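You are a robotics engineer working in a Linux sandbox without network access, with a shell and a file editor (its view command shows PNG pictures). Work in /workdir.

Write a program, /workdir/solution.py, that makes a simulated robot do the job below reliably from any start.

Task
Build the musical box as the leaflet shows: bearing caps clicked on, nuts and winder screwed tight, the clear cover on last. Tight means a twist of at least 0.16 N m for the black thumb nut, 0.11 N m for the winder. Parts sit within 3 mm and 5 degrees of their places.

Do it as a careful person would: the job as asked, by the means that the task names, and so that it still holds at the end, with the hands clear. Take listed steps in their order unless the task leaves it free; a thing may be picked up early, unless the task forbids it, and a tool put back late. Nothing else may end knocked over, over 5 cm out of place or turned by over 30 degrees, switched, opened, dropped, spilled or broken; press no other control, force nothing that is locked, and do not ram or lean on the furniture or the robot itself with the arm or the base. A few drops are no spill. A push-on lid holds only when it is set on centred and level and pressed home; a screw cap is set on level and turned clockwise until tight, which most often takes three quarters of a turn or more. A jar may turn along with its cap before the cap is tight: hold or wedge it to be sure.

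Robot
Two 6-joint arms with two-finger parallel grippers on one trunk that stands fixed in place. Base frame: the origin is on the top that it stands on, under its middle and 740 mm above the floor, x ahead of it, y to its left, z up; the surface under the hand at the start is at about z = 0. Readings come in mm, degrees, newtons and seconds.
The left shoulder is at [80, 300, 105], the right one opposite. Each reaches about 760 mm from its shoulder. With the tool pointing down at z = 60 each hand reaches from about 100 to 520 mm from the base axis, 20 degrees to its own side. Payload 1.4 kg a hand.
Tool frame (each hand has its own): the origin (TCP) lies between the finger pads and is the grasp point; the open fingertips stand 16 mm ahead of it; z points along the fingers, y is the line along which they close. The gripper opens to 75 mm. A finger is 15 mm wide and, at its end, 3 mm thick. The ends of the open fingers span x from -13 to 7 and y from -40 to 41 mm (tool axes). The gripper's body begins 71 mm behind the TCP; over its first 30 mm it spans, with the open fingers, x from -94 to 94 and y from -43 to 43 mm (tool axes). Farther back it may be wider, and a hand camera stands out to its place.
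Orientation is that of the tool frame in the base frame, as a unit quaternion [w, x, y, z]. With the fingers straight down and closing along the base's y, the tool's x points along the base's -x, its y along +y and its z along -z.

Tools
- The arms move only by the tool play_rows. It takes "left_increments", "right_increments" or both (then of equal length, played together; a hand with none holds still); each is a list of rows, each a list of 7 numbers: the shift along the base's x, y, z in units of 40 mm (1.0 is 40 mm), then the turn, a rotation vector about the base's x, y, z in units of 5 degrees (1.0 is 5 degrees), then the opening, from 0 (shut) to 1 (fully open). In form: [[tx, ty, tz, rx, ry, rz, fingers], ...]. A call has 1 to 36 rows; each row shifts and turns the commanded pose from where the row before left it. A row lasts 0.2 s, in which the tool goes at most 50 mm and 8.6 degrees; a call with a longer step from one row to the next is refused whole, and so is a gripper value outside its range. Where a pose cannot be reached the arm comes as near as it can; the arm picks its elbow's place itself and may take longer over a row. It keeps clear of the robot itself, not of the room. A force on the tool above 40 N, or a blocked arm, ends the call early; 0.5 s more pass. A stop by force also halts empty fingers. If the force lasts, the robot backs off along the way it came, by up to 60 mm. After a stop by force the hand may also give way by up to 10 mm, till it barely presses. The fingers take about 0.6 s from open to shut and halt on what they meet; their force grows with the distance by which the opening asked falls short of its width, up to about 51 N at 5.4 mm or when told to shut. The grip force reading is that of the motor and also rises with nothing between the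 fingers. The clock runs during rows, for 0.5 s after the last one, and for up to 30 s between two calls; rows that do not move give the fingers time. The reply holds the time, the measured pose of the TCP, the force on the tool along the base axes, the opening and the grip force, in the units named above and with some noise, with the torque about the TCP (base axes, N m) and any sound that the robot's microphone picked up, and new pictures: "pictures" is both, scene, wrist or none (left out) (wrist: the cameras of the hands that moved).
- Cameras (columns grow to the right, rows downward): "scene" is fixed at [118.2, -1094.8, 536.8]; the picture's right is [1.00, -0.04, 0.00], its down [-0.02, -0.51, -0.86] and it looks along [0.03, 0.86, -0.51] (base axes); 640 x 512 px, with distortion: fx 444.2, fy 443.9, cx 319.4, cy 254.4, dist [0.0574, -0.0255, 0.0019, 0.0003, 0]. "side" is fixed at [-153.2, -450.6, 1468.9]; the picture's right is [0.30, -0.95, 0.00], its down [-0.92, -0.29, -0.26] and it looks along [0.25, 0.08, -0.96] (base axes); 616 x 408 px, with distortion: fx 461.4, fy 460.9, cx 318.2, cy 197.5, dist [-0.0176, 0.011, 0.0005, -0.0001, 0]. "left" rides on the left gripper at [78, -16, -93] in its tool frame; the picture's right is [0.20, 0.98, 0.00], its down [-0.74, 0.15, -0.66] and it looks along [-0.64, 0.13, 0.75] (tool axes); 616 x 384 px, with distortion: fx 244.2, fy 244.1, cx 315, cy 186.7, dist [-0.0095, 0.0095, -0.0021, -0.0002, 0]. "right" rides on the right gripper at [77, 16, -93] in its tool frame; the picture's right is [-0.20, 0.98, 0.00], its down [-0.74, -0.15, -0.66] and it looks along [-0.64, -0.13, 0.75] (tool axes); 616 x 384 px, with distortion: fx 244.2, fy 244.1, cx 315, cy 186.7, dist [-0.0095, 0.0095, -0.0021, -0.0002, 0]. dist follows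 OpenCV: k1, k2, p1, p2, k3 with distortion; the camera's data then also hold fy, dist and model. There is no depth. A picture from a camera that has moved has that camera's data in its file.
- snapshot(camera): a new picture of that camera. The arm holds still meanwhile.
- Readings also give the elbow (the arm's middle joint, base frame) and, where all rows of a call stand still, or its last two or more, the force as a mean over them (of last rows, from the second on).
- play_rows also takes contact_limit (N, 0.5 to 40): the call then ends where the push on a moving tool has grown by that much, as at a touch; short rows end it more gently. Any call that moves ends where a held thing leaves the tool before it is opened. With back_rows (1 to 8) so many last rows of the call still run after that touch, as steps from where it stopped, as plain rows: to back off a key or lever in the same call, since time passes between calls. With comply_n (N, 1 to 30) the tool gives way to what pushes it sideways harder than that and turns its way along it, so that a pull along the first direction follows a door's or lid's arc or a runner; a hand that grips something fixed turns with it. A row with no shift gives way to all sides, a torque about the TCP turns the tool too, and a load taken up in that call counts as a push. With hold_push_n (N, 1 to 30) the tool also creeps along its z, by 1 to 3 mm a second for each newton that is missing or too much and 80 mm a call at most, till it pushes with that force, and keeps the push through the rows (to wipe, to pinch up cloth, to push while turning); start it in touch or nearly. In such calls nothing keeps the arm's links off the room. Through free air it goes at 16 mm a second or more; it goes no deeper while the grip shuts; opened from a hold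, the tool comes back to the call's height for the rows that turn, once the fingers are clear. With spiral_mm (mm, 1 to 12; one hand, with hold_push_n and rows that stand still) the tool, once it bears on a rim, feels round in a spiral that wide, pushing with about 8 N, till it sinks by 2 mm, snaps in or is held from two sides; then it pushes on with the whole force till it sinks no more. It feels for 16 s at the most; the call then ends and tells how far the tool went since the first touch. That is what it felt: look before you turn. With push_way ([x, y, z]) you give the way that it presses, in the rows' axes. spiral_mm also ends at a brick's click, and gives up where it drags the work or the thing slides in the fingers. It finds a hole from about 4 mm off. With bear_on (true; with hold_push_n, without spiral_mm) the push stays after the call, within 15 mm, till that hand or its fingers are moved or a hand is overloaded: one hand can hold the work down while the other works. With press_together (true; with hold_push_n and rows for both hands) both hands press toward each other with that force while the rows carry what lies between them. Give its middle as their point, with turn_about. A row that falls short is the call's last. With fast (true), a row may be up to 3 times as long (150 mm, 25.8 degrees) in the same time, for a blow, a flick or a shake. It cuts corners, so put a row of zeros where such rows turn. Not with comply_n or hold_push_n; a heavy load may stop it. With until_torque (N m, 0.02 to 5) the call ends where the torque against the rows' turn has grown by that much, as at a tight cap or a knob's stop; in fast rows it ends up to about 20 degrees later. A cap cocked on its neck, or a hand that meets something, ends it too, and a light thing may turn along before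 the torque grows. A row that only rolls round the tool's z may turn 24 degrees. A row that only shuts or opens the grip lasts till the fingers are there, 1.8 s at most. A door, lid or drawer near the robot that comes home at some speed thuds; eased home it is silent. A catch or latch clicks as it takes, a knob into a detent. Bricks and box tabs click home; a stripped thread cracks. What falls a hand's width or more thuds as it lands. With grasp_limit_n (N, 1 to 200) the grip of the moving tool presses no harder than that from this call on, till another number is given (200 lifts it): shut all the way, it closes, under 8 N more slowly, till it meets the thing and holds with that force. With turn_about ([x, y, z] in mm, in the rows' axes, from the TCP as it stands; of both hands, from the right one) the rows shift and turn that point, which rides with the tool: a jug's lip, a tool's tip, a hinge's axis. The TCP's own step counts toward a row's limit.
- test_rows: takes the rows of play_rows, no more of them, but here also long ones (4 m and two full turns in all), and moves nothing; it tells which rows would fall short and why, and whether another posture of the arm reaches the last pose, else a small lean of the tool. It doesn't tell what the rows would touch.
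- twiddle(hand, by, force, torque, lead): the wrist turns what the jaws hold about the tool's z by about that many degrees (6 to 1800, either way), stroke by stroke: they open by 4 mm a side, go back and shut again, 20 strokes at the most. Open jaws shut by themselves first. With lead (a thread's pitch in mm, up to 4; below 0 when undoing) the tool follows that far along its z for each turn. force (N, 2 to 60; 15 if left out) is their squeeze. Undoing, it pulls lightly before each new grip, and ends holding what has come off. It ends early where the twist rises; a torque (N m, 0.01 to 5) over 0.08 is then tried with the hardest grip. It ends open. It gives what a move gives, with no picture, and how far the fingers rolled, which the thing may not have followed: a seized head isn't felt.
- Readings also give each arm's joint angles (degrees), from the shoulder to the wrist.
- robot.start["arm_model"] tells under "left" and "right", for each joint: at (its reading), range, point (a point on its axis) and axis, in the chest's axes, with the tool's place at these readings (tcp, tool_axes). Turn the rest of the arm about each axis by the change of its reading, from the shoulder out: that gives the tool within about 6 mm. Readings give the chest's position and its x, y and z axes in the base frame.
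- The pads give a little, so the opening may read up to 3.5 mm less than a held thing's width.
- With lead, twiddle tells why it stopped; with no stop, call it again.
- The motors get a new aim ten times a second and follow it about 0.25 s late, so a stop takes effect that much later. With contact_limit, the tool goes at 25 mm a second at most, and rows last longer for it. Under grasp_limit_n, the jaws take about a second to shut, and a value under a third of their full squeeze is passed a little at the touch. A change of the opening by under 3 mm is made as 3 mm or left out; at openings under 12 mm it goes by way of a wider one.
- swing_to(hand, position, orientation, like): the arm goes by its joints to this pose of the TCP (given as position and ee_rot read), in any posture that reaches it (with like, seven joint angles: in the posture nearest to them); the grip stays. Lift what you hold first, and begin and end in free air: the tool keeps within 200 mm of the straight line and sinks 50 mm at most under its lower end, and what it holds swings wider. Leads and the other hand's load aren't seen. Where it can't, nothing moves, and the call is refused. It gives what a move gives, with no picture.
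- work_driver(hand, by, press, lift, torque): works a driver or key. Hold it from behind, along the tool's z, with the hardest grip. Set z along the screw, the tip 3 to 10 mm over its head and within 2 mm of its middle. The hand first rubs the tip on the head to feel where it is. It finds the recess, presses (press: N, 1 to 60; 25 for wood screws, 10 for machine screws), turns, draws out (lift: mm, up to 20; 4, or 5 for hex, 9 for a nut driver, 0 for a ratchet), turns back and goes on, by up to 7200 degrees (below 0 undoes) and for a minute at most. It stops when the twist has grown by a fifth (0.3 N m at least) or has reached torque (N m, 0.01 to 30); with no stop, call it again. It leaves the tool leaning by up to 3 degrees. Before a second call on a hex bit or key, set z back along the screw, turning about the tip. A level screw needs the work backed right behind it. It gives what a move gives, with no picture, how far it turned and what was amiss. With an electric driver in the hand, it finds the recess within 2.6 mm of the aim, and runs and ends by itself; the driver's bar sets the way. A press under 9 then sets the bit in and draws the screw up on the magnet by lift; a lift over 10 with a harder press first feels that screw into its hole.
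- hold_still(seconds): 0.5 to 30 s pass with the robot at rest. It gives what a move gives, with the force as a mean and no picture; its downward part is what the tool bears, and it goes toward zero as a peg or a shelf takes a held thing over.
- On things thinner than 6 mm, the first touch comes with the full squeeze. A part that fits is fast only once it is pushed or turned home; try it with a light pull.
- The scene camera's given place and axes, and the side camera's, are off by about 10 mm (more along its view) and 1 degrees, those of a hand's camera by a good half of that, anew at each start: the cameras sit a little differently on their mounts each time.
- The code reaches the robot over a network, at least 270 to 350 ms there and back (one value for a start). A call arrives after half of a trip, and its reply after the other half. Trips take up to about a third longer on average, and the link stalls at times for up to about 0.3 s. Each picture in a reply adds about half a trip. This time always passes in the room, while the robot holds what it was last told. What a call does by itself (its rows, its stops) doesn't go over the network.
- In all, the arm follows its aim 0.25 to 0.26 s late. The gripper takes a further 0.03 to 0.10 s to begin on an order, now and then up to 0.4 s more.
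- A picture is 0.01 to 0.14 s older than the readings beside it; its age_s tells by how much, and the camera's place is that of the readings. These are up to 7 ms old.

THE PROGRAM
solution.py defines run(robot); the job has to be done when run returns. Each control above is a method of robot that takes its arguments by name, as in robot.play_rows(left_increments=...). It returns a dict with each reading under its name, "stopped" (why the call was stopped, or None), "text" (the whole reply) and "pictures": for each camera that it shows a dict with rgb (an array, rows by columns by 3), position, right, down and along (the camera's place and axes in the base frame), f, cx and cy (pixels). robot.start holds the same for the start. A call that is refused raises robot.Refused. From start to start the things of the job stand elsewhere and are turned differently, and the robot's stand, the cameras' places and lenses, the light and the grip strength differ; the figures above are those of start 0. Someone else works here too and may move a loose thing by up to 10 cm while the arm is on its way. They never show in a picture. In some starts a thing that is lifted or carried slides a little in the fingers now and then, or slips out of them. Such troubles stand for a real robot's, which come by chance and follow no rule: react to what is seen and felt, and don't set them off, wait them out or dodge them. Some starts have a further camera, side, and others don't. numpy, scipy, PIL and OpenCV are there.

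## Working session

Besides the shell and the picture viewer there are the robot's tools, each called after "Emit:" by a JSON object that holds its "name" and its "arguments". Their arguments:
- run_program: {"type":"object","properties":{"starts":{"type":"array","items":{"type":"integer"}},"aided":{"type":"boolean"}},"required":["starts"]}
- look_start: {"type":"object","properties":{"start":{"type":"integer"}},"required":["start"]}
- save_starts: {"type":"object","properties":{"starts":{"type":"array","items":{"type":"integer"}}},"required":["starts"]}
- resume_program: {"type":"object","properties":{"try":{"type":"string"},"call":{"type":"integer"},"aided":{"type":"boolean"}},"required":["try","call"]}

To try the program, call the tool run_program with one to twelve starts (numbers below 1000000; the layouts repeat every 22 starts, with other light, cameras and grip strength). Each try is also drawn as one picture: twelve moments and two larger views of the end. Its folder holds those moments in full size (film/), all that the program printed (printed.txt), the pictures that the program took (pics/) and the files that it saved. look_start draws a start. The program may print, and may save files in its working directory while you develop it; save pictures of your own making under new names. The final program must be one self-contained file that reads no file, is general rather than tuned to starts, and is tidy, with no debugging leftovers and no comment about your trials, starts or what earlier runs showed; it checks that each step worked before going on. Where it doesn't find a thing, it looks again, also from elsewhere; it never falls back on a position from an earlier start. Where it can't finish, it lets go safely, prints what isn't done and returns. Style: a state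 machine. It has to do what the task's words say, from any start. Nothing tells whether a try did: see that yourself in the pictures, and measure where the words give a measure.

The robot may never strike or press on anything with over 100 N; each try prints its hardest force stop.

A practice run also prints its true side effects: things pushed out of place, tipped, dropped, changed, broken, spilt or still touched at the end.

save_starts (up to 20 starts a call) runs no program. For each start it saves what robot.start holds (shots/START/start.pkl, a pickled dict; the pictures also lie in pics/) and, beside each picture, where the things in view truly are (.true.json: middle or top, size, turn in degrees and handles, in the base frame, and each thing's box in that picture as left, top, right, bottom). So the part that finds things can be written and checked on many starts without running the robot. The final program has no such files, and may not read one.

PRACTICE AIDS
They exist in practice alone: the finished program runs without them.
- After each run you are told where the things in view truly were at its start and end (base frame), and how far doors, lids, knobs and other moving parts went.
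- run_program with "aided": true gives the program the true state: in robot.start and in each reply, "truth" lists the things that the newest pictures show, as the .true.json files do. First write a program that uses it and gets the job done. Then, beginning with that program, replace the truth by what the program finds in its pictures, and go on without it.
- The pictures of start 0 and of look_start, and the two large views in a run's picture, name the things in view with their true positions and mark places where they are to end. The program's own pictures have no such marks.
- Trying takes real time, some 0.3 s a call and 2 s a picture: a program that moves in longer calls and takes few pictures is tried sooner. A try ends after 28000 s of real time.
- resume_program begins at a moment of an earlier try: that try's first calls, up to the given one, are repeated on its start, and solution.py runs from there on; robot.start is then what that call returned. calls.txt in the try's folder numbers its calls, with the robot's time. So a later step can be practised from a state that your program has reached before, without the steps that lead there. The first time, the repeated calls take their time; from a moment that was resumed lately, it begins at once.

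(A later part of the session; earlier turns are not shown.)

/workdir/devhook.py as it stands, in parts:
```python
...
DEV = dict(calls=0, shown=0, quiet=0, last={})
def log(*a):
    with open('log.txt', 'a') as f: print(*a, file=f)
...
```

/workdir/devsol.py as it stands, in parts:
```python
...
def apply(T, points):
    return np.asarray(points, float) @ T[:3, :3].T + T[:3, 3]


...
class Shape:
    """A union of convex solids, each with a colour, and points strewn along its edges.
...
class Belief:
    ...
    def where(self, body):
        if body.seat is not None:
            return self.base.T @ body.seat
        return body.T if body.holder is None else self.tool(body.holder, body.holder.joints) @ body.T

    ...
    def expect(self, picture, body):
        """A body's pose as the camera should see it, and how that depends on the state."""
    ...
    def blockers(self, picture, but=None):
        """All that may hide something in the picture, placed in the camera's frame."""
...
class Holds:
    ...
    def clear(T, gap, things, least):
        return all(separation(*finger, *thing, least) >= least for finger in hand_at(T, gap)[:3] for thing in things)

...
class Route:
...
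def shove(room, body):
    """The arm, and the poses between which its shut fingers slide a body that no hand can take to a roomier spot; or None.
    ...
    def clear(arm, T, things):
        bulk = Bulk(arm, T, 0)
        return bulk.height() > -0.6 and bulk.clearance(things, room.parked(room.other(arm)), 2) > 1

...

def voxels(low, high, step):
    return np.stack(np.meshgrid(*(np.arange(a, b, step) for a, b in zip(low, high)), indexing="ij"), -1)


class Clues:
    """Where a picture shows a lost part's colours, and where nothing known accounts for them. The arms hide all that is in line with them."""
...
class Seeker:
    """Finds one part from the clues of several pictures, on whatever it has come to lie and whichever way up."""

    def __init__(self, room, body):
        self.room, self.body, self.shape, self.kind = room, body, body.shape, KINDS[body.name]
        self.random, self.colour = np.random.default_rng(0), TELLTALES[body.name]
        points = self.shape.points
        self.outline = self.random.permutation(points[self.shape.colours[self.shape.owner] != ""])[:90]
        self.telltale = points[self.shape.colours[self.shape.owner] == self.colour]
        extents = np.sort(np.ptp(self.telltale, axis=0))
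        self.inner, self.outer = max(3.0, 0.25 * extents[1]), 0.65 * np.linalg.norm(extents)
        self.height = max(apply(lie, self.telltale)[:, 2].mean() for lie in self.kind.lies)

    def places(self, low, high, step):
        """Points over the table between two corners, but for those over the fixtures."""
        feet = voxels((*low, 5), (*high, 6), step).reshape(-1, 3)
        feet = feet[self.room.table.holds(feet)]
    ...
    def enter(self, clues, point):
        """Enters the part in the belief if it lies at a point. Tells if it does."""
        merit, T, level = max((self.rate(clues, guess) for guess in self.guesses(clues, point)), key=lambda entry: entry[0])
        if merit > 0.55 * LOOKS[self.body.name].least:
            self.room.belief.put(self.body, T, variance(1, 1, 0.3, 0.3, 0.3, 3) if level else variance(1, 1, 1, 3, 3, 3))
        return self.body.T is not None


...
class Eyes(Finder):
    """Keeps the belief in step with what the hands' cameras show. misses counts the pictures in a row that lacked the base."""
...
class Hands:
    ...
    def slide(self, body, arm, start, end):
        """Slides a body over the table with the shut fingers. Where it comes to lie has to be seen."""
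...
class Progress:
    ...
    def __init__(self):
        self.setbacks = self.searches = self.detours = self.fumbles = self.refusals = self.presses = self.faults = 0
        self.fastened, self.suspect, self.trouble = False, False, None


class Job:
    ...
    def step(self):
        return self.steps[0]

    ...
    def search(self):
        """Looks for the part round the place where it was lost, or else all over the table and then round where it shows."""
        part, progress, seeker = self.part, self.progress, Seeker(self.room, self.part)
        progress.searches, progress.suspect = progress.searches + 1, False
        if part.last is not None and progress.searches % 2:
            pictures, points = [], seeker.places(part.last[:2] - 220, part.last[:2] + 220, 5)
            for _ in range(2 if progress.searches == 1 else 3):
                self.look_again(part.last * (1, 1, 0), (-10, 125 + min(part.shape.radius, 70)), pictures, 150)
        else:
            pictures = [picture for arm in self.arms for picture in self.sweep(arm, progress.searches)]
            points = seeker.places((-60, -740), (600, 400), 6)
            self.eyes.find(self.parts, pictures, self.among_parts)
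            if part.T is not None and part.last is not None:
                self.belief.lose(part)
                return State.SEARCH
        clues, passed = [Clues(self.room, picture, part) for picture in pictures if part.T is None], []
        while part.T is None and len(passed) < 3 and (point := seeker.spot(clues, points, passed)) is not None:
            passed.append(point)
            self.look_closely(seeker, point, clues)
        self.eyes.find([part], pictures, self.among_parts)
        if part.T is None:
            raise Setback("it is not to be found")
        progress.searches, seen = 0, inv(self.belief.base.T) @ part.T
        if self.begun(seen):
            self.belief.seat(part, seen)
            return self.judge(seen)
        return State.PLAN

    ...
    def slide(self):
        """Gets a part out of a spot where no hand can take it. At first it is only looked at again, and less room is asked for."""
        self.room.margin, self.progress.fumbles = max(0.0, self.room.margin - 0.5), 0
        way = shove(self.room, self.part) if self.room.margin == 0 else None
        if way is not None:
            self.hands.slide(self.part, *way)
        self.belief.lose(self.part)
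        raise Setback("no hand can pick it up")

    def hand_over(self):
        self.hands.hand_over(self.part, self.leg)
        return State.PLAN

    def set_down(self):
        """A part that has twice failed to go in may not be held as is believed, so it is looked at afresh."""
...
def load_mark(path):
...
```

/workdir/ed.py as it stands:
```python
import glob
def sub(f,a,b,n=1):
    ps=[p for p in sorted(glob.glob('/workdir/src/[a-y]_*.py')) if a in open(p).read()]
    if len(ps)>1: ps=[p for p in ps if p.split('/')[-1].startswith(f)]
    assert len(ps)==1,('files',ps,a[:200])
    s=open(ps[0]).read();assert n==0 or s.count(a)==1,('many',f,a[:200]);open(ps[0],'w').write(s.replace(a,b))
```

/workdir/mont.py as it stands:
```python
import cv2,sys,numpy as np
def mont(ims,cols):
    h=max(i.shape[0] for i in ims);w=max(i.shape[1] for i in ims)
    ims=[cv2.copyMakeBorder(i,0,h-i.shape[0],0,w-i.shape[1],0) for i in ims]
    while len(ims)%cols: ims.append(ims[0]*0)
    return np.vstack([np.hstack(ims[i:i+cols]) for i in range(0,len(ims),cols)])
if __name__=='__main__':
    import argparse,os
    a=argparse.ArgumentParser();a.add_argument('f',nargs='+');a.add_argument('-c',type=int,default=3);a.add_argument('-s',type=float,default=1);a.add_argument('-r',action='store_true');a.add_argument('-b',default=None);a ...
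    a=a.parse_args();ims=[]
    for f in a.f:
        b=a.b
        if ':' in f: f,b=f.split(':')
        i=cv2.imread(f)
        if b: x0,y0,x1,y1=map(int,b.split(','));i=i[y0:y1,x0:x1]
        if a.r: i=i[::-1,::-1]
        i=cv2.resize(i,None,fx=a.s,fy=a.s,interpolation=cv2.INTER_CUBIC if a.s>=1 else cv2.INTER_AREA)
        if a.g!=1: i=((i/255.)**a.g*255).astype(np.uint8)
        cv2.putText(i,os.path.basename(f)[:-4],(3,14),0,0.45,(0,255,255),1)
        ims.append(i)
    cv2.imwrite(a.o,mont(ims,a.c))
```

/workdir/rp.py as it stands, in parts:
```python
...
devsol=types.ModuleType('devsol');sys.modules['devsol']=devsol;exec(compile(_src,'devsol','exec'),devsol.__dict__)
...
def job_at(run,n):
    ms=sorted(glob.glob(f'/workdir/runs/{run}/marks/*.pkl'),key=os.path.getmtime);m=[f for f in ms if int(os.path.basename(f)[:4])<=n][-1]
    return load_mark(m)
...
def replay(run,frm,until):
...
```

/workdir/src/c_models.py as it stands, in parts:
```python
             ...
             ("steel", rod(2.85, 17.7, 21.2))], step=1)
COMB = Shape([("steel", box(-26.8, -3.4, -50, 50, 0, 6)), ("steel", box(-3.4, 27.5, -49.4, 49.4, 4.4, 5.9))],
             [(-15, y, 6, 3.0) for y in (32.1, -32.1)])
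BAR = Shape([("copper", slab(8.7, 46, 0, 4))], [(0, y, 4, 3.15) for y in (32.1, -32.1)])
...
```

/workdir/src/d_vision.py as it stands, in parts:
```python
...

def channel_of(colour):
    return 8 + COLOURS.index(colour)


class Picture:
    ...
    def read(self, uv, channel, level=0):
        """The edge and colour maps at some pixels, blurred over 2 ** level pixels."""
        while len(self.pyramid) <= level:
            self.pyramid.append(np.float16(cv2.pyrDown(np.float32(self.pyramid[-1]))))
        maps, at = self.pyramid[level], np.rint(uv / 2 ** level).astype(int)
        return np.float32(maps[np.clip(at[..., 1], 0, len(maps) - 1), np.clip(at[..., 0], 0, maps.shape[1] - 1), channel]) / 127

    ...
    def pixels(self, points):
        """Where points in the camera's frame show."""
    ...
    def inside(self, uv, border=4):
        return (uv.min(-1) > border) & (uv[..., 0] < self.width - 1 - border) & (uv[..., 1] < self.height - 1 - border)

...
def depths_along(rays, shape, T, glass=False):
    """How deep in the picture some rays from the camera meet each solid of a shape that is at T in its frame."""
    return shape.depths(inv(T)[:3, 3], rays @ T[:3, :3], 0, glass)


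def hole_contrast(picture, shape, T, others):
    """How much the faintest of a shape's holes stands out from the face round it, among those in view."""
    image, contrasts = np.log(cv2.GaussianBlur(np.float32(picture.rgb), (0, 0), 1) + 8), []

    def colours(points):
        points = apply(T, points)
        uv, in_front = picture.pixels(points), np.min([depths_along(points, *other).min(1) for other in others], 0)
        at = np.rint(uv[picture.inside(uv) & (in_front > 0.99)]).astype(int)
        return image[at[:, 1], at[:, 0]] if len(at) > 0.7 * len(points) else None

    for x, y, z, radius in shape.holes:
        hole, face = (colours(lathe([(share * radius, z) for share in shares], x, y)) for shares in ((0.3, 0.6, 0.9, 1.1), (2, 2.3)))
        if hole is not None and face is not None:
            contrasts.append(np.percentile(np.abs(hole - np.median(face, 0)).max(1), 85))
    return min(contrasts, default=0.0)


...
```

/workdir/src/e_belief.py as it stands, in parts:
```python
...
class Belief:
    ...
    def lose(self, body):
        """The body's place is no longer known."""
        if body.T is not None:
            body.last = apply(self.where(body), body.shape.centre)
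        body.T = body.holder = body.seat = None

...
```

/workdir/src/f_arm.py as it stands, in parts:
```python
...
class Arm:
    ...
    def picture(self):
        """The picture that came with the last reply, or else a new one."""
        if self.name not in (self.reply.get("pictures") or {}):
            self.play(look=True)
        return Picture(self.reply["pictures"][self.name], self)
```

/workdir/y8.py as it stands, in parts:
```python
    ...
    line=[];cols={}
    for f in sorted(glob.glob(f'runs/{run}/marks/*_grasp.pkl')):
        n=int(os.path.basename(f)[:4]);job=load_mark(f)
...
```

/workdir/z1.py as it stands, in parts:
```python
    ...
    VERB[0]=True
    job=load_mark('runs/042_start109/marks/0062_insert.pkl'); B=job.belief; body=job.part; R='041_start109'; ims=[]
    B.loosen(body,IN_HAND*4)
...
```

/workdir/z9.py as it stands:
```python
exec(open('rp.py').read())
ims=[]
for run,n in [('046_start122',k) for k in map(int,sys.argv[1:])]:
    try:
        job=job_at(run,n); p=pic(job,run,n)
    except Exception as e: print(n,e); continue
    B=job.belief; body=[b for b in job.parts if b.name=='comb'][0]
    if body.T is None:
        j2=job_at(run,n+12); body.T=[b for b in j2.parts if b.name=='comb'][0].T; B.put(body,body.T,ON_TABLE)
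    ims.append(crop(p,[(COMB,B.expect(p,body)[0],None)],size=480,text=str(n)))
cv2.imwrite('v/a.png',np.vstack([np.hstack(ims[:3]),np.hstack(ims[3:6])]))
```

```bash
cd /workdir; sed -n 78,135p src/g_plan.py; echo ...; sed -n 225,488p src/g_plan.py
```

```text
class Room:
    """What the arms have to keep clear of, and ways around it.

    mishaps are tool poses at which something went wrong; margin is the room that open fingers must have."""

    def __init__(self, belief, arms, table):
        self.belief, self.arms, self.table, self.mishaps, self.margin = belief, arms, table, [], 1.0
        self.trunk = [(POLE, np.eye(4))] + [(PILLAR, arm.foot) for arm in arms]
        self.fixtures = list(self.trunk)

    def other(self, arm):
        return self.arms[self.arms[0] is arm]

    def obstacles(self, but=None):
        return self.fixtures + [(body.shape, self.belief.where(body)) for body in self.belief.placed(but) if body.holder is None]

    def distance(self, points, but=None):
        """How far each of some points is from the table and all that is known to be on it; negative inside."""
        least = np.array(points[:, 2])
        for shape, T in self.obstacles(but):
            own = apply(inv(T), points)
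            near = np.nonzero(((own > shape.bounds[0] - least[:, None]) & (own < shape.bounds[1] + least[:, None])).all(1))[0]
            for index in np.array_split(near, 1 + len(near) // 4000):
                least[index] = np.minimum(least[index], shape.distance(own[index]))
        return least

    def ground(self, points, but=None):
        """How high the things reach that lie under each of some points; 0 over bare table."""
        drops = [shape.depths(apply(inv(T), points), -T[2:3, :3], glass=True).min(1) for shape, T in self.obstacles(but)]
        return np.maximum(0, points[:, 2] - np.min(drops, 0))

    def mishaps_at(self, arm, T):
        return sum(who is arm and max(np.divide(apart(T, there), (20, 14))) < 1 for who, there in self.mishaps)

    def freedom(self, arm, tools):
        return leeway(self.belief.rough_readings(arm, tools))

    def strain(self, arm, low, high):
        """How awkward it is for an arm to bring its tool from each of some high poses to a low one; infinite if it can't."""
        q, above = (self.belief.rough_readings(arm, tools) for tools in (low, high))
        from_other = np.linalg.norm((low - self.other(arm).foot)[:, :2, 3], axis=1)
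        cramped = np.maximum(0, q[:, 0] - BEHIND_POLE) / 4 + np.maximum(0, 140 - from_other) / 3
        tight = 350 / np.maximum(np.minimum(slack(q), slack(above) + 2), 3) ** 2
        return np.where(np.minimum(leeway(q), leeway(above) + 2) > 6, tight + cramped + 6 * (1 + low[:, 2, 2]), np.inf)

    def bulk(self, arm, q):
        return Bulk(arm, self.belief.tool(arm, q), max(arm.gap, arm.opening), arm.load, q)

    @staticmethod
    def parked(arm):
        return Bulk(arm, arm.reading_at(PARKED[arm.name]), FULL_GAP)

    def near_body(self, arm, T):
        """Whether the arm comes so near the rest of the robot that only the robot can tell if it may."""
        return Bulk(arm, T, arm.gap).clearance(self.trunk, self.parked(self.other(arm)), 32) < 32

...
        if best[1] is None:
            raise Setback("no hand can turn it")
        return best[1]


# ---------------------------------------------------------------- routes: which hand takes a part how, and where it sets it down

LEG_COST, MIDDLE, STAND_OFF, MOST_SLANT, SHOVE = 12.0, (190, -40), 45.0, 0.55, 40.0
PINCH_LEANS = [(0, 0), (15, 0), (30, 0), (44, 0), (40, 6), (-15, 0), (-28, 0), (-28, -6), (-35, -3), (-35, -7), (-39, -7)]


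class Leg:
    """One pick and put: the part, turned by twin, is taken with the grip, let go at release and comes to lie at rest."""

    def __init__(self, arm, grip, twin, last=False, release=None, rest=None):
        self.arm, self.grip, self.twin, self.last, self.release, self.rest = arm, grip, twin, last, release, rest


class Holds:
    """What it costs each arm to hold a part at each of some poses, with each grip, in each of the part's twin turns.

    What the hand would run into is only worked out for those holds that come into question."""

    def __init__(self, room, obstacles, twins, grips, poses, hovers, gaps):
        self.room, self.obstacles, self.gaps, self.checked = room, obstacles, gaps, set()
        self.parked = [room.parked(arm) for arm in room.arms]
        self.tools = np.array(poses)[:, None, None] @ (np.array(twins) @ np.array([grip.tool for grip in grips])[:, None])
        self.costs = np.full((2, *self.tools.shape[:3]), np.inf)
        usable = (self.tools[..., 2, 2] < -0.4) & (np.abs(self.tools[..., 2, 1]) < MOST_SLANT)
        usable[usable] = (self.tools[usable][:, 2] @ SILHOUETTE.T).min(1) > -0.6
        low, high = self.tools[usable], self.tools[usable]
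        high[:, 2, 3] += np.broadcast_to(np.reshape(hovers, (-1, 1, 1)), usable.shape)[usable]
        for arm, costs in zip(room.arms, self.costs):
            costs[usable] = room.strain(arm, low, high)

    def confirm(self, a, m, g, least):
        """Looks closely at the cheapest twin turns of a hold. Tells if its cost stands."""
        arm, costs = self.room.arms[a], self.costs[a, m, g]
        before = costs.min()
        while costs.min() < np.inf and (a, m, g, int(np.argmin(costs))) not in self.checked:
            s = int(np.argmin(costs))
            self.checked.add((a, m, g, s))
            T = self.tools[m, g, s]
            bulk = Bulk(arm, T, self.gaps[g])
            room = bulk.clearance(self.obstacles, self.parked[1 - a], least + 4) if bulk.height() > -0.6 else -99
            costs[s] += np.inf if room < least else 1.5 * (least + 4 - room) + 8 * self.room.mishaps_at(arm, T)
        return costs.min() < before + 0.3

    def allowed(self, a, m, g):
        """Tells if the robot itself allows the cheapest twin turn of a hold."""
        s = np.argmin(self.costs[a, m, g])
        if not self.room.may_reach(self.room.arms[a], self.tools[m, g, s]):
            self.costs[a, m, g, s] = np.inf
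        return self.costs[a, m, g, s] < np.inf

    def cheapest(self, least):
        """Arm, pose, grip and twin turn of each hold that has some least room, the cheapest first."""
        while self.costs.min() < np.inf:
            a, m, g, s = np.unravel_index(np.argmin(self.costs), self.costs.shape)
            if self.confirm(a, m, g, least) and np.argmin(self.costs[a, m, g]) == s and self.allowed(a, m, g):
                yield self.room.arms[a], m, g, s
                self.costs[a, m, g, s] = np.inf


def picks(room, body, twins, grips):
    """The free ways to take a body where it lies, the cheapest first."""
    if grips:
        take = Holds(room, room.obstacles(body), twins, grips, [room.belief.where(body)], HOVER, [grip.opening for grip in grips])
        take.costs += np.array([grip.cost for grip in grips])[:, None]
        yield from (Leg(arm, grips[g], twins[s]) for arm, _, g, s in take.cheapest(room.margin))


def pinches(room, body):
    """The grips with which two fingers get at a body as it lies, whichever way up and in whatever tight spot."""
    kind, own, lines, grips = KINDS[body.name], [(body.shape, body.T)], set(), []
    near = [other for other in room.obstacles(body) if separation(*own[0], *other, 60) < 60]

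    def clear(T, gap, things, least):
        return all(separation(*finger, *thing, least) >= least for finger in hand_at(T, gap)[:3] for thing in things)

    def best_pinch(T, point, width):
        """The deepest grip on a point that the fingers have room for, at T or a little farther out."""
        out, floor = way_out(T), np.clip(point[2] - 2.5, 0.3, 1.5)
        for lift, finger_room in itertools.product((0, 2.5, 5), (FINGER_ROOM, FINGER_ROOM / 2)):
            opening = min(FULL_GAP, width + 2 * finger_room)
            rise = max(lift, max(floor - lowest(T, fingertips(opening))[2], 2 - lowest(T, HAND_CORNERS)[2]) / out[2])
            way = [shift(*(rise + back) * out) @ T for back in (0, 7, 14)]
            if (FINGER_SHAPES[1].distance([apply(inv(way[0]), point) + Y])[0] < 0 and clear(way[0], width + 2, own, 0)
                    and all(clear(there, opening, own, 1.5) and clear(there, opening, near, room.margin) for there in way)):
                cost = 0.7 * np.linalg.norm(apply(way[0], PAD) - point) + FINGER_ROOM - finger_room + 8 * abs(T[2, 1]) + angle_between(T[:3, 2], -out) / 20
                return [Grip(inv(body.T) @ way[0], width, cost, False, opening - 2 * FINGER_ROOM)]
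        return []

    for (middle, direction, width), twin, sign in itertools.product(kind.pinches, kind.twins, (1, -1)):
        point, y = apply(body.T @ twin, middle), sign * (body.T @ twin)[:3, :3] @ direction
        line = tuple(np.rint(np.r_[twin @ (*middle, 1), 50 * sign * twin[:3, :3] @ direction]))
        if abs(y[2]) < MOST_SLANT and line not in lines:
            lines.add(line)
            down = unit(y * y[2] - Z)
            for pitch, aside in PINCH_LEANS:
                T = pose(np.c_[np.cross(y, down), y, down], point) @ shift(aside) @ turn(1, -pitch) @ shift(*-PAD)
                grips += best_pinch(T, point, width)
    return grips


def leaning(shape, rest, lean):
    T = turn(0, lean) @ rest
    return raised(T, -lowest(T, shape.corners)[2]) if lean else rest


def relays(room, body, rests):
    """Poses at which a body may be let go on free table, each with the pose in which it comes to lie."""
    table, found = room.table, []
    free = table.room(room.obstacles(body))
    spots = table.points[(free.flat > 16) & (table.points[:, 0] > 80)]
    yaws = [0] if len(KINDS[body.name].twins) == len(ROUND) and abs(rests[0][0][2, 2]) > 0.99 else range(0, 360, 20)
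    corners = apply(rests[0][0], body.shape.corners)
    footprint = np.linspace(corners.min(0), corners.max(0), 6)
    footprint = np.array([(x, y, 0) for x in footprint[:, 0] for y in footprint[:, 1]])
    margins = np.array([table.at(free, spots[:, None] + footprint @ about(2, yaw).T).min(1) for yaw in yaws]).T
    costs = np.linalg.norm(spots[:, :2] - MIDDLE, axis=1) - 4 * np.minimum(margins.max(1), 40)
    costs[margins.max(1) < 10] = np.inf
    for _ in range(16):
        if costs.min(initial=np.inf) < np.inf:
            i = np.argmin(costs)
            costs[np.linalg.norm(spots - spots[i], axis=1) < 50] = np.inf
            found += [(flat(*spots[i, :2], 2.5, yaw) @ leaning(body.shape, rest, lean), flat(*spots[i], yaw) @ rest)
                      for rest, leans in rests for lean in leans for yaw, margin in zip(yaws, margins[i]) if margin > 10]
    return found


def way_down(room, body):
    """The leg that puts a held body on free table: the right way up if it can, else as it would lie, else as it hangs."""
    arm, kind = body.holder, KINDS[body.name]
    held = Grip(inv(body.T), arm.grasp.width)
    hanging = raised(pose(DOWN), -lowest(pose(DOWN), np.vstack([apply(body.T, body.shape.corners), FINGER_END]))[2]) @ body.T
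    for lie in (*kind.lies, hanging):
        stations = relays(room, body, [(lie, [0])])
        if stations:
            put = Holds(room, room.obstacles(body), kind.twins, [held], [release for release, _ in stations], HOVER, [held.width + 11])
            put.costs[1 - room.arms.index(arm)] = np.inf
            for _, m, _, s in put.cheapest(3):
                return Leg(arm, held, np.eye(4), False, *(T @ kind.twins[s] for T in stations[m]))
    raise Setback("there is no place to put it down")


class Route:
    """The cheapest chain of picks and puts that takes a part to its seat, by way of free spots on the table if need be.

    A hand may fail to reach both ends, or to turn the part as far as it has to be turned. odd are further grips for the first pick."""

    def __init__(self, room, body, step, odd=()):
        self.room, self.body, self.step, self.kind, self.odd = room, body, step, KINDS[body.name], odd
        self.obstacles, self.here = room.obstacles(body), len(step.seats)
        seats = [room.belief.base.T @ seat for seat in step.seats]
        self.stations = [(raised(seat, step.drop), seat) for seat in seats] + [(body.T, body.T)]
        self.legs = self.solve(2 * LEG_COST)
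        if not self.legs:
            self.stations += relays(room, body, self.kind.rests)
            self.legs = self.solve(1e6)

    def solve(self, most):
        """Legs that cost no more than most, if there are any."""
        here, arms, twins, count, holder = self.here, self.room.arms, self.kind.twins, len(self.stations), self.body.holder
        usual, releases, rests = len(self.kind.grips), *zip(*self.stations)
        grips = [*self.kind.grips, *self.odd, *([Grip(inv(self.body.T), holder.grasp.width, 0, holder.grasp.fitting)] if holder else [])]
        hovers = np.where(np.arange(count) < here, self.step.over - self.step.drop, HOVER)
        put = Holds(self.room, self.obstacles, twins, grips, releases, hovers, [(grip.width + 5, grip.width) for grip in grips])
        take = Holds(self.room, self.obstacles, twins, grips, rests, HOVER, [grip.opening for grip in grips])
        take.costs += np.array([grip.cost for grip in grips])[:, None] + LEG_COST
        take.costs[:, here + 1:, usual:] = take.costs[:, here, usual:, 1:] = np.inf
        put.costs += np.array([angle_between(a[2, :3], b[2, :3]) ** 2 / 40 for a, b in self.stations])[:, None, None]
        put.costs[:, :here, [not grip.fitting for grip in grips]] = put.costs[:, here] = np.inf
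        for _ in range(600):
            takes, puts = take.costs.min(3), put.costs.min(3)
            to_go = np.where(np.arange(count) < here, 0, np.inf)
            for _ in range(4):
                holding = (puts + to_go[:, None]).min(1)
                to_go[here:] = (takes + holding[:, None]).min((0, 2))[here:]
            hold = (arms.index(holder), len(grips) - 1) if holder else None
            if (holding[hold] + LEG_COST if hold else to_go[here]) > most:
                break
            m, sound, legs, used = here, True, [], []
            while m >= here and len(legs) < 5:
                a, g = hold or np.unravel_index(np.argmin(takes[:, m] + holding), holding.shape)
                end = int(np.argmin(puts[a, :, g] + to_go))
                sound &= (bool(hold) or take.confirm(a, m, g, self.room.margin)) & put.confirm(a, end, g, self.room.margin + (-1 if end < here else 3))
                legs.append(Leg(arms[a], grips[g], twins[np.argmin(take.costs[a, m, g])], end < here,
                                *(T @ twins[np.argmin(put.costs[a, end, g])] for T in self.stations[end])))
                used += [(put, a, end, g)] + ([] if hold else [(take, a, m, g)])
                m, hold = end, None
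            if sound and all(holds.allowed(*index) for holds, *index in used):
                return legs
        return []


def meeting(room, giver, body, held):
    """The leg with which the other hand takes a part over from the giver, who has it in some odd grip; or None.

    The part is passed at the leg's release."""
    taker, kind, random = room.other(giver), KINDS[body.name], np.random.default_rng(0)
    tools = np.tile(np.eye(4), (6000, 1, 1))
    angles = random.uniform((-20, -100, -180), (130, 0, 180), (len(tools), 3)) * (taker.side, 1, 1)
    tools[:, :3, :3] = Rotation.from_euler("ZYZ", angles, degrees=True).as_matrix() @ DOWN
    tools[:, :3, 3] = random.uniform((180, -90, 130), (340, 90, 260), (len(tools), 3))
    free = np.minimum(room.freedom(taker, tools), room.freedom(taker, tools @ shift(z=-STAND_OFF)))
    tools, free, options, obstacles = tools[free > 12], free[free > 12], [], room.obstacles(body)
    giving = hand_at(held.tool, held.width) + hand_at(held.tool, held.width + 7)[:2]
    for grip, twin in itertools.product(kind.grips, kind.twins):
        taking = (solid for gap in (grip.width, grip.opening) for back in (0, 12) for solid in hand_at(twin @ grip.tool @ shift(z=-back), gap))
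        if all(separation(*a, *b, 1.5) >= 1.5 for a, b in itertools.product(taking, giving)):
            given = tools @ inv(twin @ grip.tool) @ held.tool
            both = np.minimum(free, np.minimum(room.freedom(giver, given), room.freedom(giver, given @ shift(z=-STAND_OFF))))
            costs = 60 / np.maximum(both, 1) + 3 * (tools @ taker.mount)[:, 2, 2] + tools[:, 2, 3] / 80 + grip.cost + 4 * (not grip.fitting)
            options += [(costs[i], tools[i], given[i], grip, twin) for i in np.argsort(costs)[:25] if both[i] > 12]
    for _, T, given, grip, twin in sorted(options, key=lambda option: option[0])[:300]:
        giving, taking = Bulk(giver, given, held.width + 7), Bulk(taker, T, grip.opening)
        if (min(giving.height(), taking.height()) > 50 and min(giving.clearance(obstacles), taking.clearance(obstacles)) > 20
                and taking.clearance([], giving) > -1 and not room.mishaps_at(taker, T) + room.mishaps_at(giver, given)):
            return Leg(taker, grip, twin, release=given @ inv(held.tool))
    return None


def first_pick(room, body, step):
    """The leg, if any, with which a lying part is best picked up: on a route, else for the other hand, else to be laid elsewhere."""
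    legs = Route(room, body, step).legs
    odd = [] if legs else list(itertools.islice(picks(room, body, HALF[:1], pinches(room, body)), 40))
    legs = legs or odd and Route(room, body, step, [leg.grip for leg in odd]).legs
    return next(itertools.chain(legs, (leg for leg in odd[:16] if meeting(room, leg.arm, body, leg.grip)), odd), None)


def shove(room, body):
    """The arm, and the poses between which its shut fingers slide a body that no hand can take to a roomier spot; or None.

    They push it from behind, or else bear on its top."""
    middle, obstacles, options = apply(body.T, body.shape.centre) * (1, 1, 0), room.obstacles(body), []
    leans = itertools.product(range(0, 360, 15), (-15, 0, 15, 30), (-42, -21, 0, 21, 42))
    tools = np.array([pose(R, -lowest(pose(R), fingertips(0))) for R in (facing(yaw, pitch) @ about(0, roll) for yaw, pitch, roll in leans)])

    def room_at(move):
        return min(separation(body.shape, shift(*move) @ body.T, *other, SHOVE) for other in obstacles)

    def clear(arm, T, things):
        bulk = Bulk(arm, T, 0)
        return bulk.height() > -0.6 and bulk.clearance(things, room.parked(room.other(arm)), 2) > 1

    for way in (about(2, yaw)[:, 0] for yaw in range(0, 360, 20)):
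        end = middle + SHOVE * way
        if min(room_at(distance * way) for distance in np.linspace(8, SHOVE, 4)) > min(room_at(0 * way), 2) - 1:
            behind = ((middle - apply(body.T, body.shape.probes)) @ way).max()
            worth = room_at(SHOVE * way) / 2 - np.linalg.norm(end[:2] - MIDDLE) / 8
            for back, lead, cost in ((behind + 8, 8, 0), (0.3 * behind, 3, 6)):
                point = middle - back * way
                starts = shift(*point[:2], room.ground(np.array([point + 200 * Z]))[0]) @ tools
                ends = shift(*(SHOVE + lead) * way) @ starts
                for arm in room.arms:
                    costs = cost - worth + np.maximum(*(room.strain(arm, low, raised(low, HOVER)) for low in (starts, ends)))
                    options += [(costs[i], arm, starts[i], ends[i]) for i in np.nonzero(costs < np.inf)[0]]
    options = [(cost + 8 * room.mishaps_at(arm, start), arm, start, end) for cost, arm, start, end in options]
    for _, arm, start, end in sorted(options, key=lambda option: option[0]):
        if (clear(arm, raised(start, 2.5), room.obstacles()) and all(clear(arm, between(start, end, share), obstacles) for share in (0, 0.3, 0.6, 1))
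                and room.may_reach(arm, start)):
            return arm, start, end
    return None
```

```bash
cd /workdir; python - <<'E'
import glob,re,collections
D=collections.defaultdict(list)
for f in sorted(glob.glob('runs/03[4-9]*/log.txt')+glob.glob('runs/04*/log.txt')):
    L=open(f).read().split('\n');part=None
    for i,l in enumerate(L):
        m=re.match(r'== (\w+) (\w+)',l)
        if m: part=m.group(2)
        if 'SEEK True' in l or 'SEEK False' in l:
            w=L[i+1].split()
            nxt=next((x for x in L[i+1:] if x.startswith('!!') or x.startswith('== INSERT') or x.startswith('== SET_DOWN') or x.startswith('== HAND') or x.startswith('== NEXT')),'')
            D[part].append((float(w[0]),('F' if 'False' in l else 'x' if 'not where' in nxt or 'no hand' in nxt or 'no free' in nxt else '')+('*' if 'start123' in f else '')))
for p,v in D.items(): print(p,' '.join(f'{m:.2f}{t}' for m,t in sorted(v)))
E
```

```text
cap 0.01F* 0.01F* 0.02F 0.02F* 0.02F* 0.03F 0.03F* 0.03F* 0.03F* 0.03F* 0.04F 0.04F* 0.04F* 0.04F* 0.04F* 0.05F 0.05F* 0.05F* 0.05F* 0.05F* 0.06F* 0.06F* 0.07F 0.07F 0.07F 0.07F 0.08F 0.08F 0.08F* 0.08F* 0.09F 0.10F* 0.11F 0.12F* 0.12F* 0.16x 0.18x* 0.24x 0.27 0.29 0.30 0.32 0.32x 0.33 0.33x 0.33x 0.34 0.34 0.34x 0.35 0.36 0.37 0.37 0.37 0.37 0.39 0.39 0.39* 0.40 0.41
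cylinder 0.01F 0.01F 0.01F 0.02F 0.40 0.44
comb 0.00F* 0.02F* 0.02F* 0.05F* 0.05F* 0.06F* 0.09F* 0.09F* 0.11F* 0.12F* 0.16x* 0.16x* 0.17x* 0.18x* 0.57x* 0.59* 0.66 0.67 0.69 0.70 0.73
bar 0.51 0.70
barrel 0.26
winder 0.44 0.47x 0.48
brake 0.56
wheel 0.36 0.36x 0.40 0.40x 0.40x 0.41x 0.44x 0.46 0.49 0.51
nut 0.45 0.67
```

```bash
cd /workdir; grep -A1 "SEEK True" runs/03[4-9]*/log.txt runs/04*/log.txt | grep " 0\.\(1[0-9]\|2[0-9]\) " | cut -c1-140; cat mock.py | head -120
```

```text
runs/037_start59/log.txt-        0.24 True [  75.7  -168.62    5.  ] up [0. 1. 0.]
runs/037_start75/log.txt-        0.16 True [ 480.86 -165.02   10.97] up [-0.31  0.   -0.95]
runs/037_start75/log.txt-        0.29 True [ 480.07 -162.81    5.  ] up [0. 1. 0.]
runs/038_start49/log.txt-        0.26 False [ 167.34 -612.87   13.27] up [-0.  0.  1.]
runs/045_start117/log.txt-        0.27 True [ 152.84 -220.31    5.  ] up [-0.  1.  0.]
runs/046_start123/log.txt-        0.18 False [ 474.96 -259.53    3.12] up [-0.    0.9  -0.44]
runs/046_start123/log.txt-        0.16 False [-70.78  71.1   11.08] up [ 0.03  0.05 -1.  ]
runs/046_start123/log.txt-        0.17 True [-102.69 -292.65    3.  ] up [-0.  0.  1.]
runs/046_start123/log.txt-        0.18 False [-55.55  73.22  32.02] up [-0.   -0.41  0.91]
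runs/046_start123/log.txt-        0.16 True [-83.46  68.92   3.  ] up [ 0.  0. -1.]
# kinematic mock: catches plain errors and checks the clearance along all ways
import sys,os,pickle,numpy as np
os.chdir('/workdir');sys.path.insert(0,'/workdir');os.environ['MODS']='abc'
exec(open('hz.py').read());_tp,_tb=true_parts,true_base
from devsol import *
DEV['mock']=1
class Mock:
    Refused=RuntimeError
    def __init__(m,s):
        m.start=pickle.load(open(f'/workdir/shots/{s}/start.pkl','rb'));m.r=dict(m.start);m.T={};m.turned=0;m.worst={}
        for h in('left','right'):
            w,x,y,z=m.r[h+'_ee_rot'];m.T[h]=pose(Rotation.from_quat([x,y,z,w]).as_matrix(),m.r[h+'_position'])
    def test_rows(m,**k): m.tests=getattr(m,'tests',0)+1;return dict(text='fine')
    def play_rows(m,**k):
        r=m.r=dict(m.r);r['stopped']=None;r['pictures']={};r['text']='';job=DEV['job'];st=DEV['state']
        for h in('left','right'):
            arm=job.arms[h=='left'];rows=k.get(h+'_increments',());assert len(rows)<=36
            for row in rows:
                f=3 if k.get('fast') else 1
                assert np.linalg.norm(row[:3])<=1.25*f and np.linalg.norm(row[3:6])*5<=8.6*f and 0<=row[6]<=1,row
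                T=pose(spin(np.array(row[3:6])*5)@m.T[h][:3,:3],m.T[h][:3,3]+np.array(row[:3])*40);r['t']+=.2
                if 'contact_limit' in k and row[2]<0:
                    b=Bulk(arm,T,arm.gap,arm.load);hit=b.height()<-.3
                    if st in('insert','press') and arm.load: hit=(T@arm.load.T)[2,3]<job.step.seat[2,3]+(5 if job.step.thread else -.5)
                    if hit:
                        r['stopped']='force'
                        if k['contact_limit']>10: r['text']='heard: snap'
                        break
                if 'until_torque' in k:
                    if m.turned>900: r['stopped']='torque';break
                    m.turned+=abs(row[5])*5
                if st!='screw': m.turned=0
                m.T[h]=T;w=0
                if st in('grasp','set_down','insert','plan','recover'): w=arm.grasp.width if arm.load else job.leg.grip.width if st=='grasp' else 0
                if st=='screw': w=KINDS[job.step.name].grips[0].width
                if st=='hand_over': w=arm.grasp.width if arm.load else job.leg.grip.width
                r[h+'_finger_gap']=max(w,row[6]*75) if row[6]==0 else row[6]*75
                r[h+'_position']=T[:3,3].round(2).tolist();r[h+'_ee_rot']=np.roll(Rotation.from_matrix(T[:3,:3]).as_quat(),1)
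                q=joints_for(T,arm.side);assert leeway(q)>-.5,(st,q)
                if len(rows)>4 and not k.keys()&{'contact_limit','until_torque','fast'} and job.belief.base.T is not None:
                    o=job.room.other(arm);c=Bulk(arm,T,arm.gap,arm.load).clearance(job.room.obstacles(),job.room.bulk(o,o.joints))
                    if c<2: m.worst[DEV['calls']+1]=min(m.worst.get(DEV['calls']+1,9),round(c))
        r['t']+=.9;return r
_way=Room.way
def way(self,arm,goal):
    try: return _way(self,arm,goal)
    except Setback:
        o=self.other(arm)
        for q in(arm.joints,goal):
            b=self.bulk(arm,q);print('  q',q,'h %.0f'%b.height(),'self %.0f'%b.clearance([]),'other %.0f'%b.clearance([],self.bulk(o,o.joints)),[(i,round(c)) for i,x in enumerate(self.obstacles()) for c in[b.from_shape(*x,25)] if c<20])
        raise
Room.way=way
def survey(job):
    B=job.belief;Z6=np.zeros((6,6));DEV['job']=job;DEV['state']='survey';B.put(B.base,_tb(s),Z6);B.put(job.leaflet,B.base.T@shift(248,-200),Z6);job.leaflet.shape=LEAFLET_WALL;job.room.fixtures.append((NEIGHBOURS,B.base.T.copy()))
    tp=_tp(s)
    for k,T in tp: B.put(next(b for b in job.parts if b.name==k and b.T is None),T,Z6)
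    d=dict(tp);B.put(job.comb_rest,d['comb']@shift(20,0,-14),Z6)
    if d['cylinder'][2,3]>19.5: B.put(job.cylinder_rest,flat(*d['cylinder'][:2,3],0,bearing(d['cylinder'][:,0])),Z6)
    TB=job.eyes.table;p=TB.points;TB.bare.flat[(p[:,0]>-30)&(p[:,0]<500)&(p[:,1]>B.base.T[1,3]-490)&(p[:,1]<150)]=1
    for sh,T in job.room.obstacles(): TB.bare.flat[sh.distance(apply(inv(T),p+4*Z))<8]=0
    for a in job.arms[::-1]: job.sweep(a)
    return State.CALIBRATE
Job.survey=survey;Eyes.look=Eyes.watch_again=lambda *a:None
for n in('see_base','see_load','see_lying','see_around','watch','find'): setattr(Eyes,n,lambda *a:True)
Eyes.inspect=lambda e,p,b,v:DEV['job'].step.seat
Belief.feel=lambda *a:None
import hashlib
for s in map(int,sys.argv[1:]):
    _T=true_parts;os.chdir('/workdir');tp_=_tp(s);_tp0=_tp;_tp=lambda s,v=tp_:v
    os.makedirs(f'/tmp/mock_start{s}',exist_ok=True);os.chdir(f'/tmp/mock_start{s}');os.system('rm -rf log.txt fit rec');DEV['calls']=0
    t=time.time();m=Mock(s);run(m);print(s,'calls',DEV['calls'],'t %.0f'%DEV['last']['t'],'cpu %.0f'%(time.time()-t),'tight',m.worst,'tests',getattr(m,'tests',0),flush=True);_tp=_tp0
```

```bash
cd /workdir; cat > y6.py <<'E'
from ed import sub
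sub('h','''    """Finds one part from the clues of several pictures, on whatever it has come to lie and whichever way up."""

    def __init__(self, room, body):
        self.room, self.body, self.shape, self.kind = room, body, body.shape, KINDS[body.name]
''','''    """Finds one part from the clues of several pictures, on whatever it has come to lie and whichever way up.

    A lenient one makes do with a poorer fit."""

    def __init__(self, room, body, lenient):
        self.room, self.body, self.shape, self.kind = room, body, body.shape, KINDS[body.name]
        self.least = (0.55 if lenient else 0.88) * LOOKS[body.name].least
''')
sub('h','if merit > 0.55 * LOOKS[self.body.name].least:','if merit > self.least:')
sub('k','Seeker(self.room, self.part)\n','Seeker(self.room, self.part, self.progress.searches > 1)\n')
sub('k','''At first it is only looked at again, and less room is asked for."""
        self.room.margin, self.progress.fumbles = max(0.0, self.room.margin - 0.5), 0
        way = shove(self.room, self.part) if self.room.margin == 0 else None
        if way is not None:
            self.hands.slide(self.part, *way)
        self.belief.lose(self.part)
        raise''','''At first it is only looked at again, and less room is asked for.

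        Every third time it is then sought all over the table, in case something else was taken for it."""
        room, progress = self.room, self.progress
        room.margin, progress.fumbles, progress.slides = max(0.0, room.margin - 0.5), 0, progress.slides + 1
        progress.searches = int(progress.slides % 3 == 0)
        way = shove(room, self.part) if room.margin == 0 else None
        try:
            if way is not None:
                self.hands.slide(self.part, *way)
        finally:
            self.belief.lose(self.part)
        raise''')
sub('k','self.setbacks = self.searches = self.detours','self.setbacks = self.searches = self.slides = self.detours')
E
PYTHONPATH=/workdir python y6.py; grep -n "def lose" -A12 src/e_belief.py; grep -n "Seeker(" *.py | cut -c1-100; OMP_NUM_THREADS=1 python z9.py 269 299 301 332 354 359
```

```text
56:    def lose(self, body):
57-        """The body's place is no longer known."""
58-        if body.T is not None:
59-            body.last = apply(self.where(body), body.shape.centre)
60-        body.T = body.holder = body.seat = None
61-
62-    def placed(self, but=None):
63-        """The bodies whose places are known."""
64-        return [body for body in self.bodies if body is not but and body.T is not None and (body.seat is None or self.base.T is not None)]
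65-
66-    def seat(self, body, seat):
67-        """The body now sits on the base, at this pose in the base's frame."""
68-        self.put(body, self.base.T @ seat, np.zeros((6, 6)))
devsol.py:2641:        part, progress, seeker = self.part, self.progress, Seeker(self.room, self.par
sk1.py:16:S=Seeker(job.room,part);pts=voxels(mid+(-220,-220,3),mid+(220,220,125),5).reshape(-1,3);pt
y6.py:15:sub('k','Seeker(self.room, self.part)\n','Seeker(self.room, self.part, self.progress.search
```

View /workdir/v/a.png

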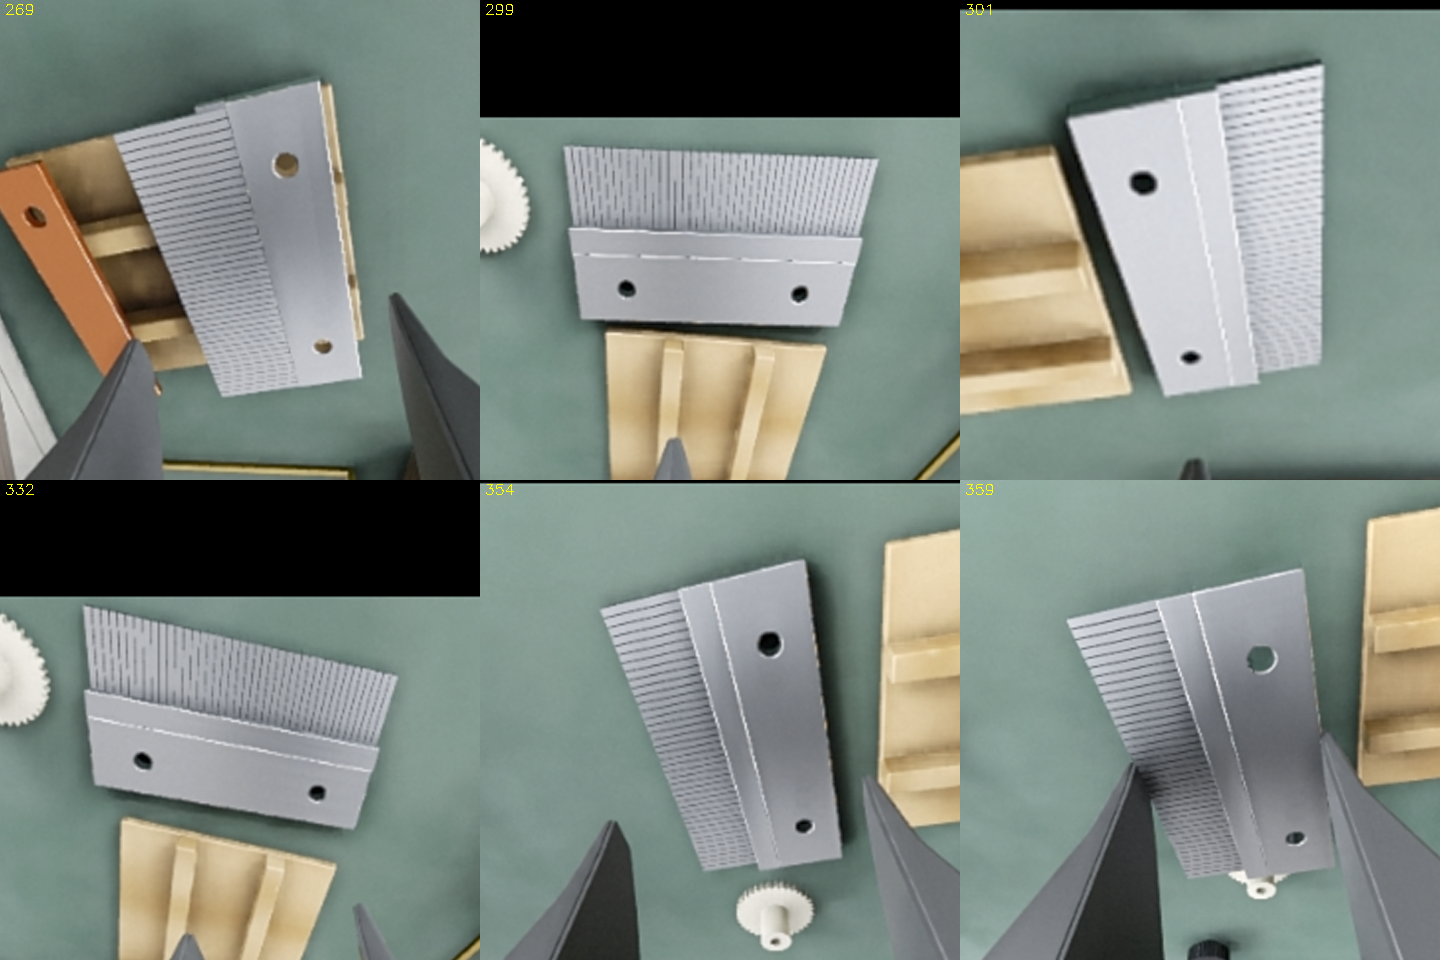

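```bash
cd /workdir; cat > y6.py <<'E'
from ed import sub
sub('c','''COMB = Shape([("steel", box(-26.8, -3.4, -50, 50, 0, 6)), ("steel", box(-3.4, 27.5, -49.4, 49.4, 4.4, 5.9))],
             [(-15''','''COMB = Shape([("steel", box(-26.8, -3.4, -50, 50, 0, 6)), ("steel", box(-3.4, 27.5, -49.4, 49.4, 4.4, 5.9)),
              ("steel", box(-3.4, 2.7, -50, 50, 0, 4.4))], [(-15''')
sub('d','''def hole_contrast(picture''','''def in_view(picture, points, others):
    """Which of some points in the camera's frame show in the picture."""
    return picture.inside(picture.pixels(points)) & (np.min([depths_along(points, *other).min(1) for other in others], 0) > 0.99)


def slits_reach(picture, T, others):
    """How far the comb's slits reach up to its block: 1 on its top, 0 on its underside, where a strip covers their ends; 0.5 if unclear."""
    grey, roughness = np.log(np.float32(picture.rgb).mean(2) + 8), []
    for x in (-8, -0.3, 9):
        rows = apply(T, voxels((x - 1, -46, 6 * (inv(T)[2, 3] > 3)), (x + 1.1, 46, 7), (1, 0.6, 9)).reshape(-1, 3))
        uv, shown = np.float32(picture.pixels(rows)).reshape(3, -1, 2), in_view(picture, rows, others).reshape(3, -1).all(0)
        line = cv2.remap(grey, uv[..., 0], uv[..., 1], cv2.INTER_LINEAR).mean(0)
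        roughness.append(np.where(shown[2:] & shown[:-2], np.abs(line[2:] - line[:-2]), np.nan))
    roughness = np.array(roughness)[:, ~np.isnan(roughness).any(0)]
    if roughness.shape[1] < 50:
        return 0.5
    block, strip, teeth = np.percentile(roughness, 70, axis=1)
    DBG.append((block, strip, teeth))
    return (strip - block) / (teeth - block) if teeth > 2 * block + 0.01 else 0.5


def hole_contrast(picture''')
sub('d','''        uv, in_front = picture.pixels(points), np.min([depths_along(points, *other).min(1) for other in others], 0)
        at = np.rint(uv[picture.inside(uv) & (in_front > 0.99)]).astype(int)
''','''        at = np.rint(picture.pixels(points)[in_view(picture, points, others)]).astype(int)
''')
sub('h','''def voxels(low, high, step):
    return np.stack(np.meshgrid(*(np.arange(a, b, step) for a, b in zip(low, high)), indexing="ij"), -1)


''','')
sub('d','''def channel_of(colour):''','''def voxels(low, high, step):
    return np.stack(np.meshgrid(*(np.arange(*span) for span in np.broadcast(low, high, step)), indexing="ij"), -1)


def channel_of(colour):''')
E
PYTHONPATH=/workdir python y6.py; cat > y9.py <<'E'
exec(open('rp.py').read())
devsol.DBG=[];OUT=[]
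def ce(self,picture,body):
    if body.name=='comb':
        devsol.DBG.clear();v=slits_reach(picture,self.belief.expect(picture,body)[0],self.belief.blockers(picture,body))
        OUT.append('%d%s:%.2f'%(devsol.DEV['calls'],'h' if body.holder else '',v)+('(%d/%d/%d)'%tuple(1000*x for x in devsol.DBG[0]) if devsol.DBG else ''))
Eyes.check_ends=ce
import io,contextlib
for run in sys.argv[1:]:
    ms=sorted(glob.glob(f'runs/{run}/marks/*.pkl'),key=os.path.getmtime);OUT.clear()
    for f,g in zip(ms,ms[1:]):
        if f.endswith(('_grasp.pkl','_insert.pkl')):
            j=load_mark(f)
            if j.step.name!='comb': continue
            a,b=int(os.path.basename(f)[:4]),int(os.path.basename(g)[:4])
            try:
                with contextlib.redirect_stdout(io.StringIO()): replay(run,a,b)
            except Exception as e: OUT.append(repr(e)[:30])
    print(run,' '.join(OUT),flush=True)
E
(OMP_NUM_THREADS=1 python y9.py 046_start122 046_start123 046_start124 046_start125 046_start126 046_start127 > v/o1.txt 2>&1 &  OMP_NUM_THREADS=1 python y9.py 046_start128 046_start129 045_start115 045_start116 045_start117 045_start118 045_start120 045_start121 045_start142 045_start175  > v/o2.txt 2>&1; wait); cat v/o1.txt v/o2.txt | cut -c1-700
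```

```text
046_start122 269:1.19(12/184/156) 270:1.01(19/177/175) 273h:1.02(27/200/196) 321:0.02(11/15/200) 322:0.02(17/19/154) 354:0.02(13/16/175) 355:0.00(18/18/207) 356:0.00(20/20/207) 359h:0.02(20/23/180) 397:-0.02(17/14/157) 398:-0.01(18/17/148) 406h:-0.03(26/21/205) 408h:-0.02(24/21/180)
046_start123 804:1.05(9/222/213) 844:0.97(12/55/56) 845:0.93(21/73/77) 849h:1.16(31/84/77) 885:1.15(9/243/213) 1044:0.99(9/212/214)
046_start124 470:1.05(18/188/180) 471:0.99(17/200/202) 474h:1.06(22/228/217) 476h:1.11(23/237/216) 478h:1.07(26/226/213)
046_start125 320:1.01(18/128/128) 321:1.11(20/147/134) 324h:1.15(28/163/146) 360:0.84(12/119/139) 361:0.97(13/128/132) 363:0.81(14/114/137) 366h:1.27(15/151/123) 385:1.07(15/156/146) 386:1.04(18/170/165) 387:1.07(18/182/172) 390h:0.88(19/151/169) 394h:0.99(22/171/172) 397h:0.98(21/173/176)
046_start126 283:1.02(9/178/174) 284:1.12(10/190/170) 289h:1.13(12/211/188) 319:0.96(17/162/168) 320:0.84(22/176/204) 322:1.08(22/190/178) 325h:1.15(26/206/182) 328h:1.06(22/201/190) 330h:1.00(24/191/191)
046_start127 291:0.92(16/198/215) 292:1.07(19/229/215) 295h:0.93(19/234/250) 307:1.02(9/275/271) 308:0.86(14/286/331) 309:1.06(26/323/305) 312h:0.97(22/298/308) 316h:0.96(22/310/323) 317h:0.93(22/302/321)
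046_start128 270:1.06(16/76/73) 271:0.87(22/77/85) 274h:0.81(35/98/113) 286:0.81(10/65/78) 287:1.22(14/70/60) 288:0.94(15/75/79) 291h:0.94(11/66/69) 295h:1.40(13/74/56) 298h:0.96(11/66/68)
046_start129 201:0.91(12/130/142) 202:0.96(12/142/147) 205h:1.02(15/137/134) 208h:0.78(14/128/160) 209h:0.83(12/132/156)
045_start115 347:1.06(10/114/108) 348:0.97(12/109/112) 355h:1.03(9/109/106) 359h:0.97(11/108/111)
045_start116 211:1.01(15/153/152) 212:1.08(19/175/163) 215h:1.04(23/195/188) 251:1.33(13/164/126) 252:1.07(13/120/113) 253:0.84(14/117/136) 256h:0.92(14/112/120) 259h:1.20(19/168/143) 261h:1.13(17/168/150)
045_start117 496:1.08(10/286/267) 497:1.14(12/297/263) 500h:1.17(15/328/283) 503h:1.00(16/280/281) 505h:1.01(14/288/285)
045_start118 636:0.90(13/149/164) 637:0.95(17/155/163) 640h:1.09(25/170/159) 644h:0.99(25/176/178) 646h:0.97(25/172/177)
045_start120 384:1.02(11/112/110) 385:0.75(12/110/143) 388h:1.01(14/114/113) 392h:1.02(13/118/116) 394h:0.87(13/111/125)
045_start121 369:1.08(11/241/224) 370:0.99(15/229/231) 373h:0.96(17/222/230) 376h:0.91(13/220/239) 378h:1.14(14/243/215)
045_start142 220:1.08(11/231/215) 221:1.09(14/236/218) 224h:1.08(15/222/207) 228h:0.91(10/217/237) 231h:0.95(11/213/223)
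045_start175 344:1.07(12/279/260) 345:1.15(13/299/262) 348h:1.01(15/278/274) 352h:1.03(13/305/297) 354h:1.04(13/299/289)
```

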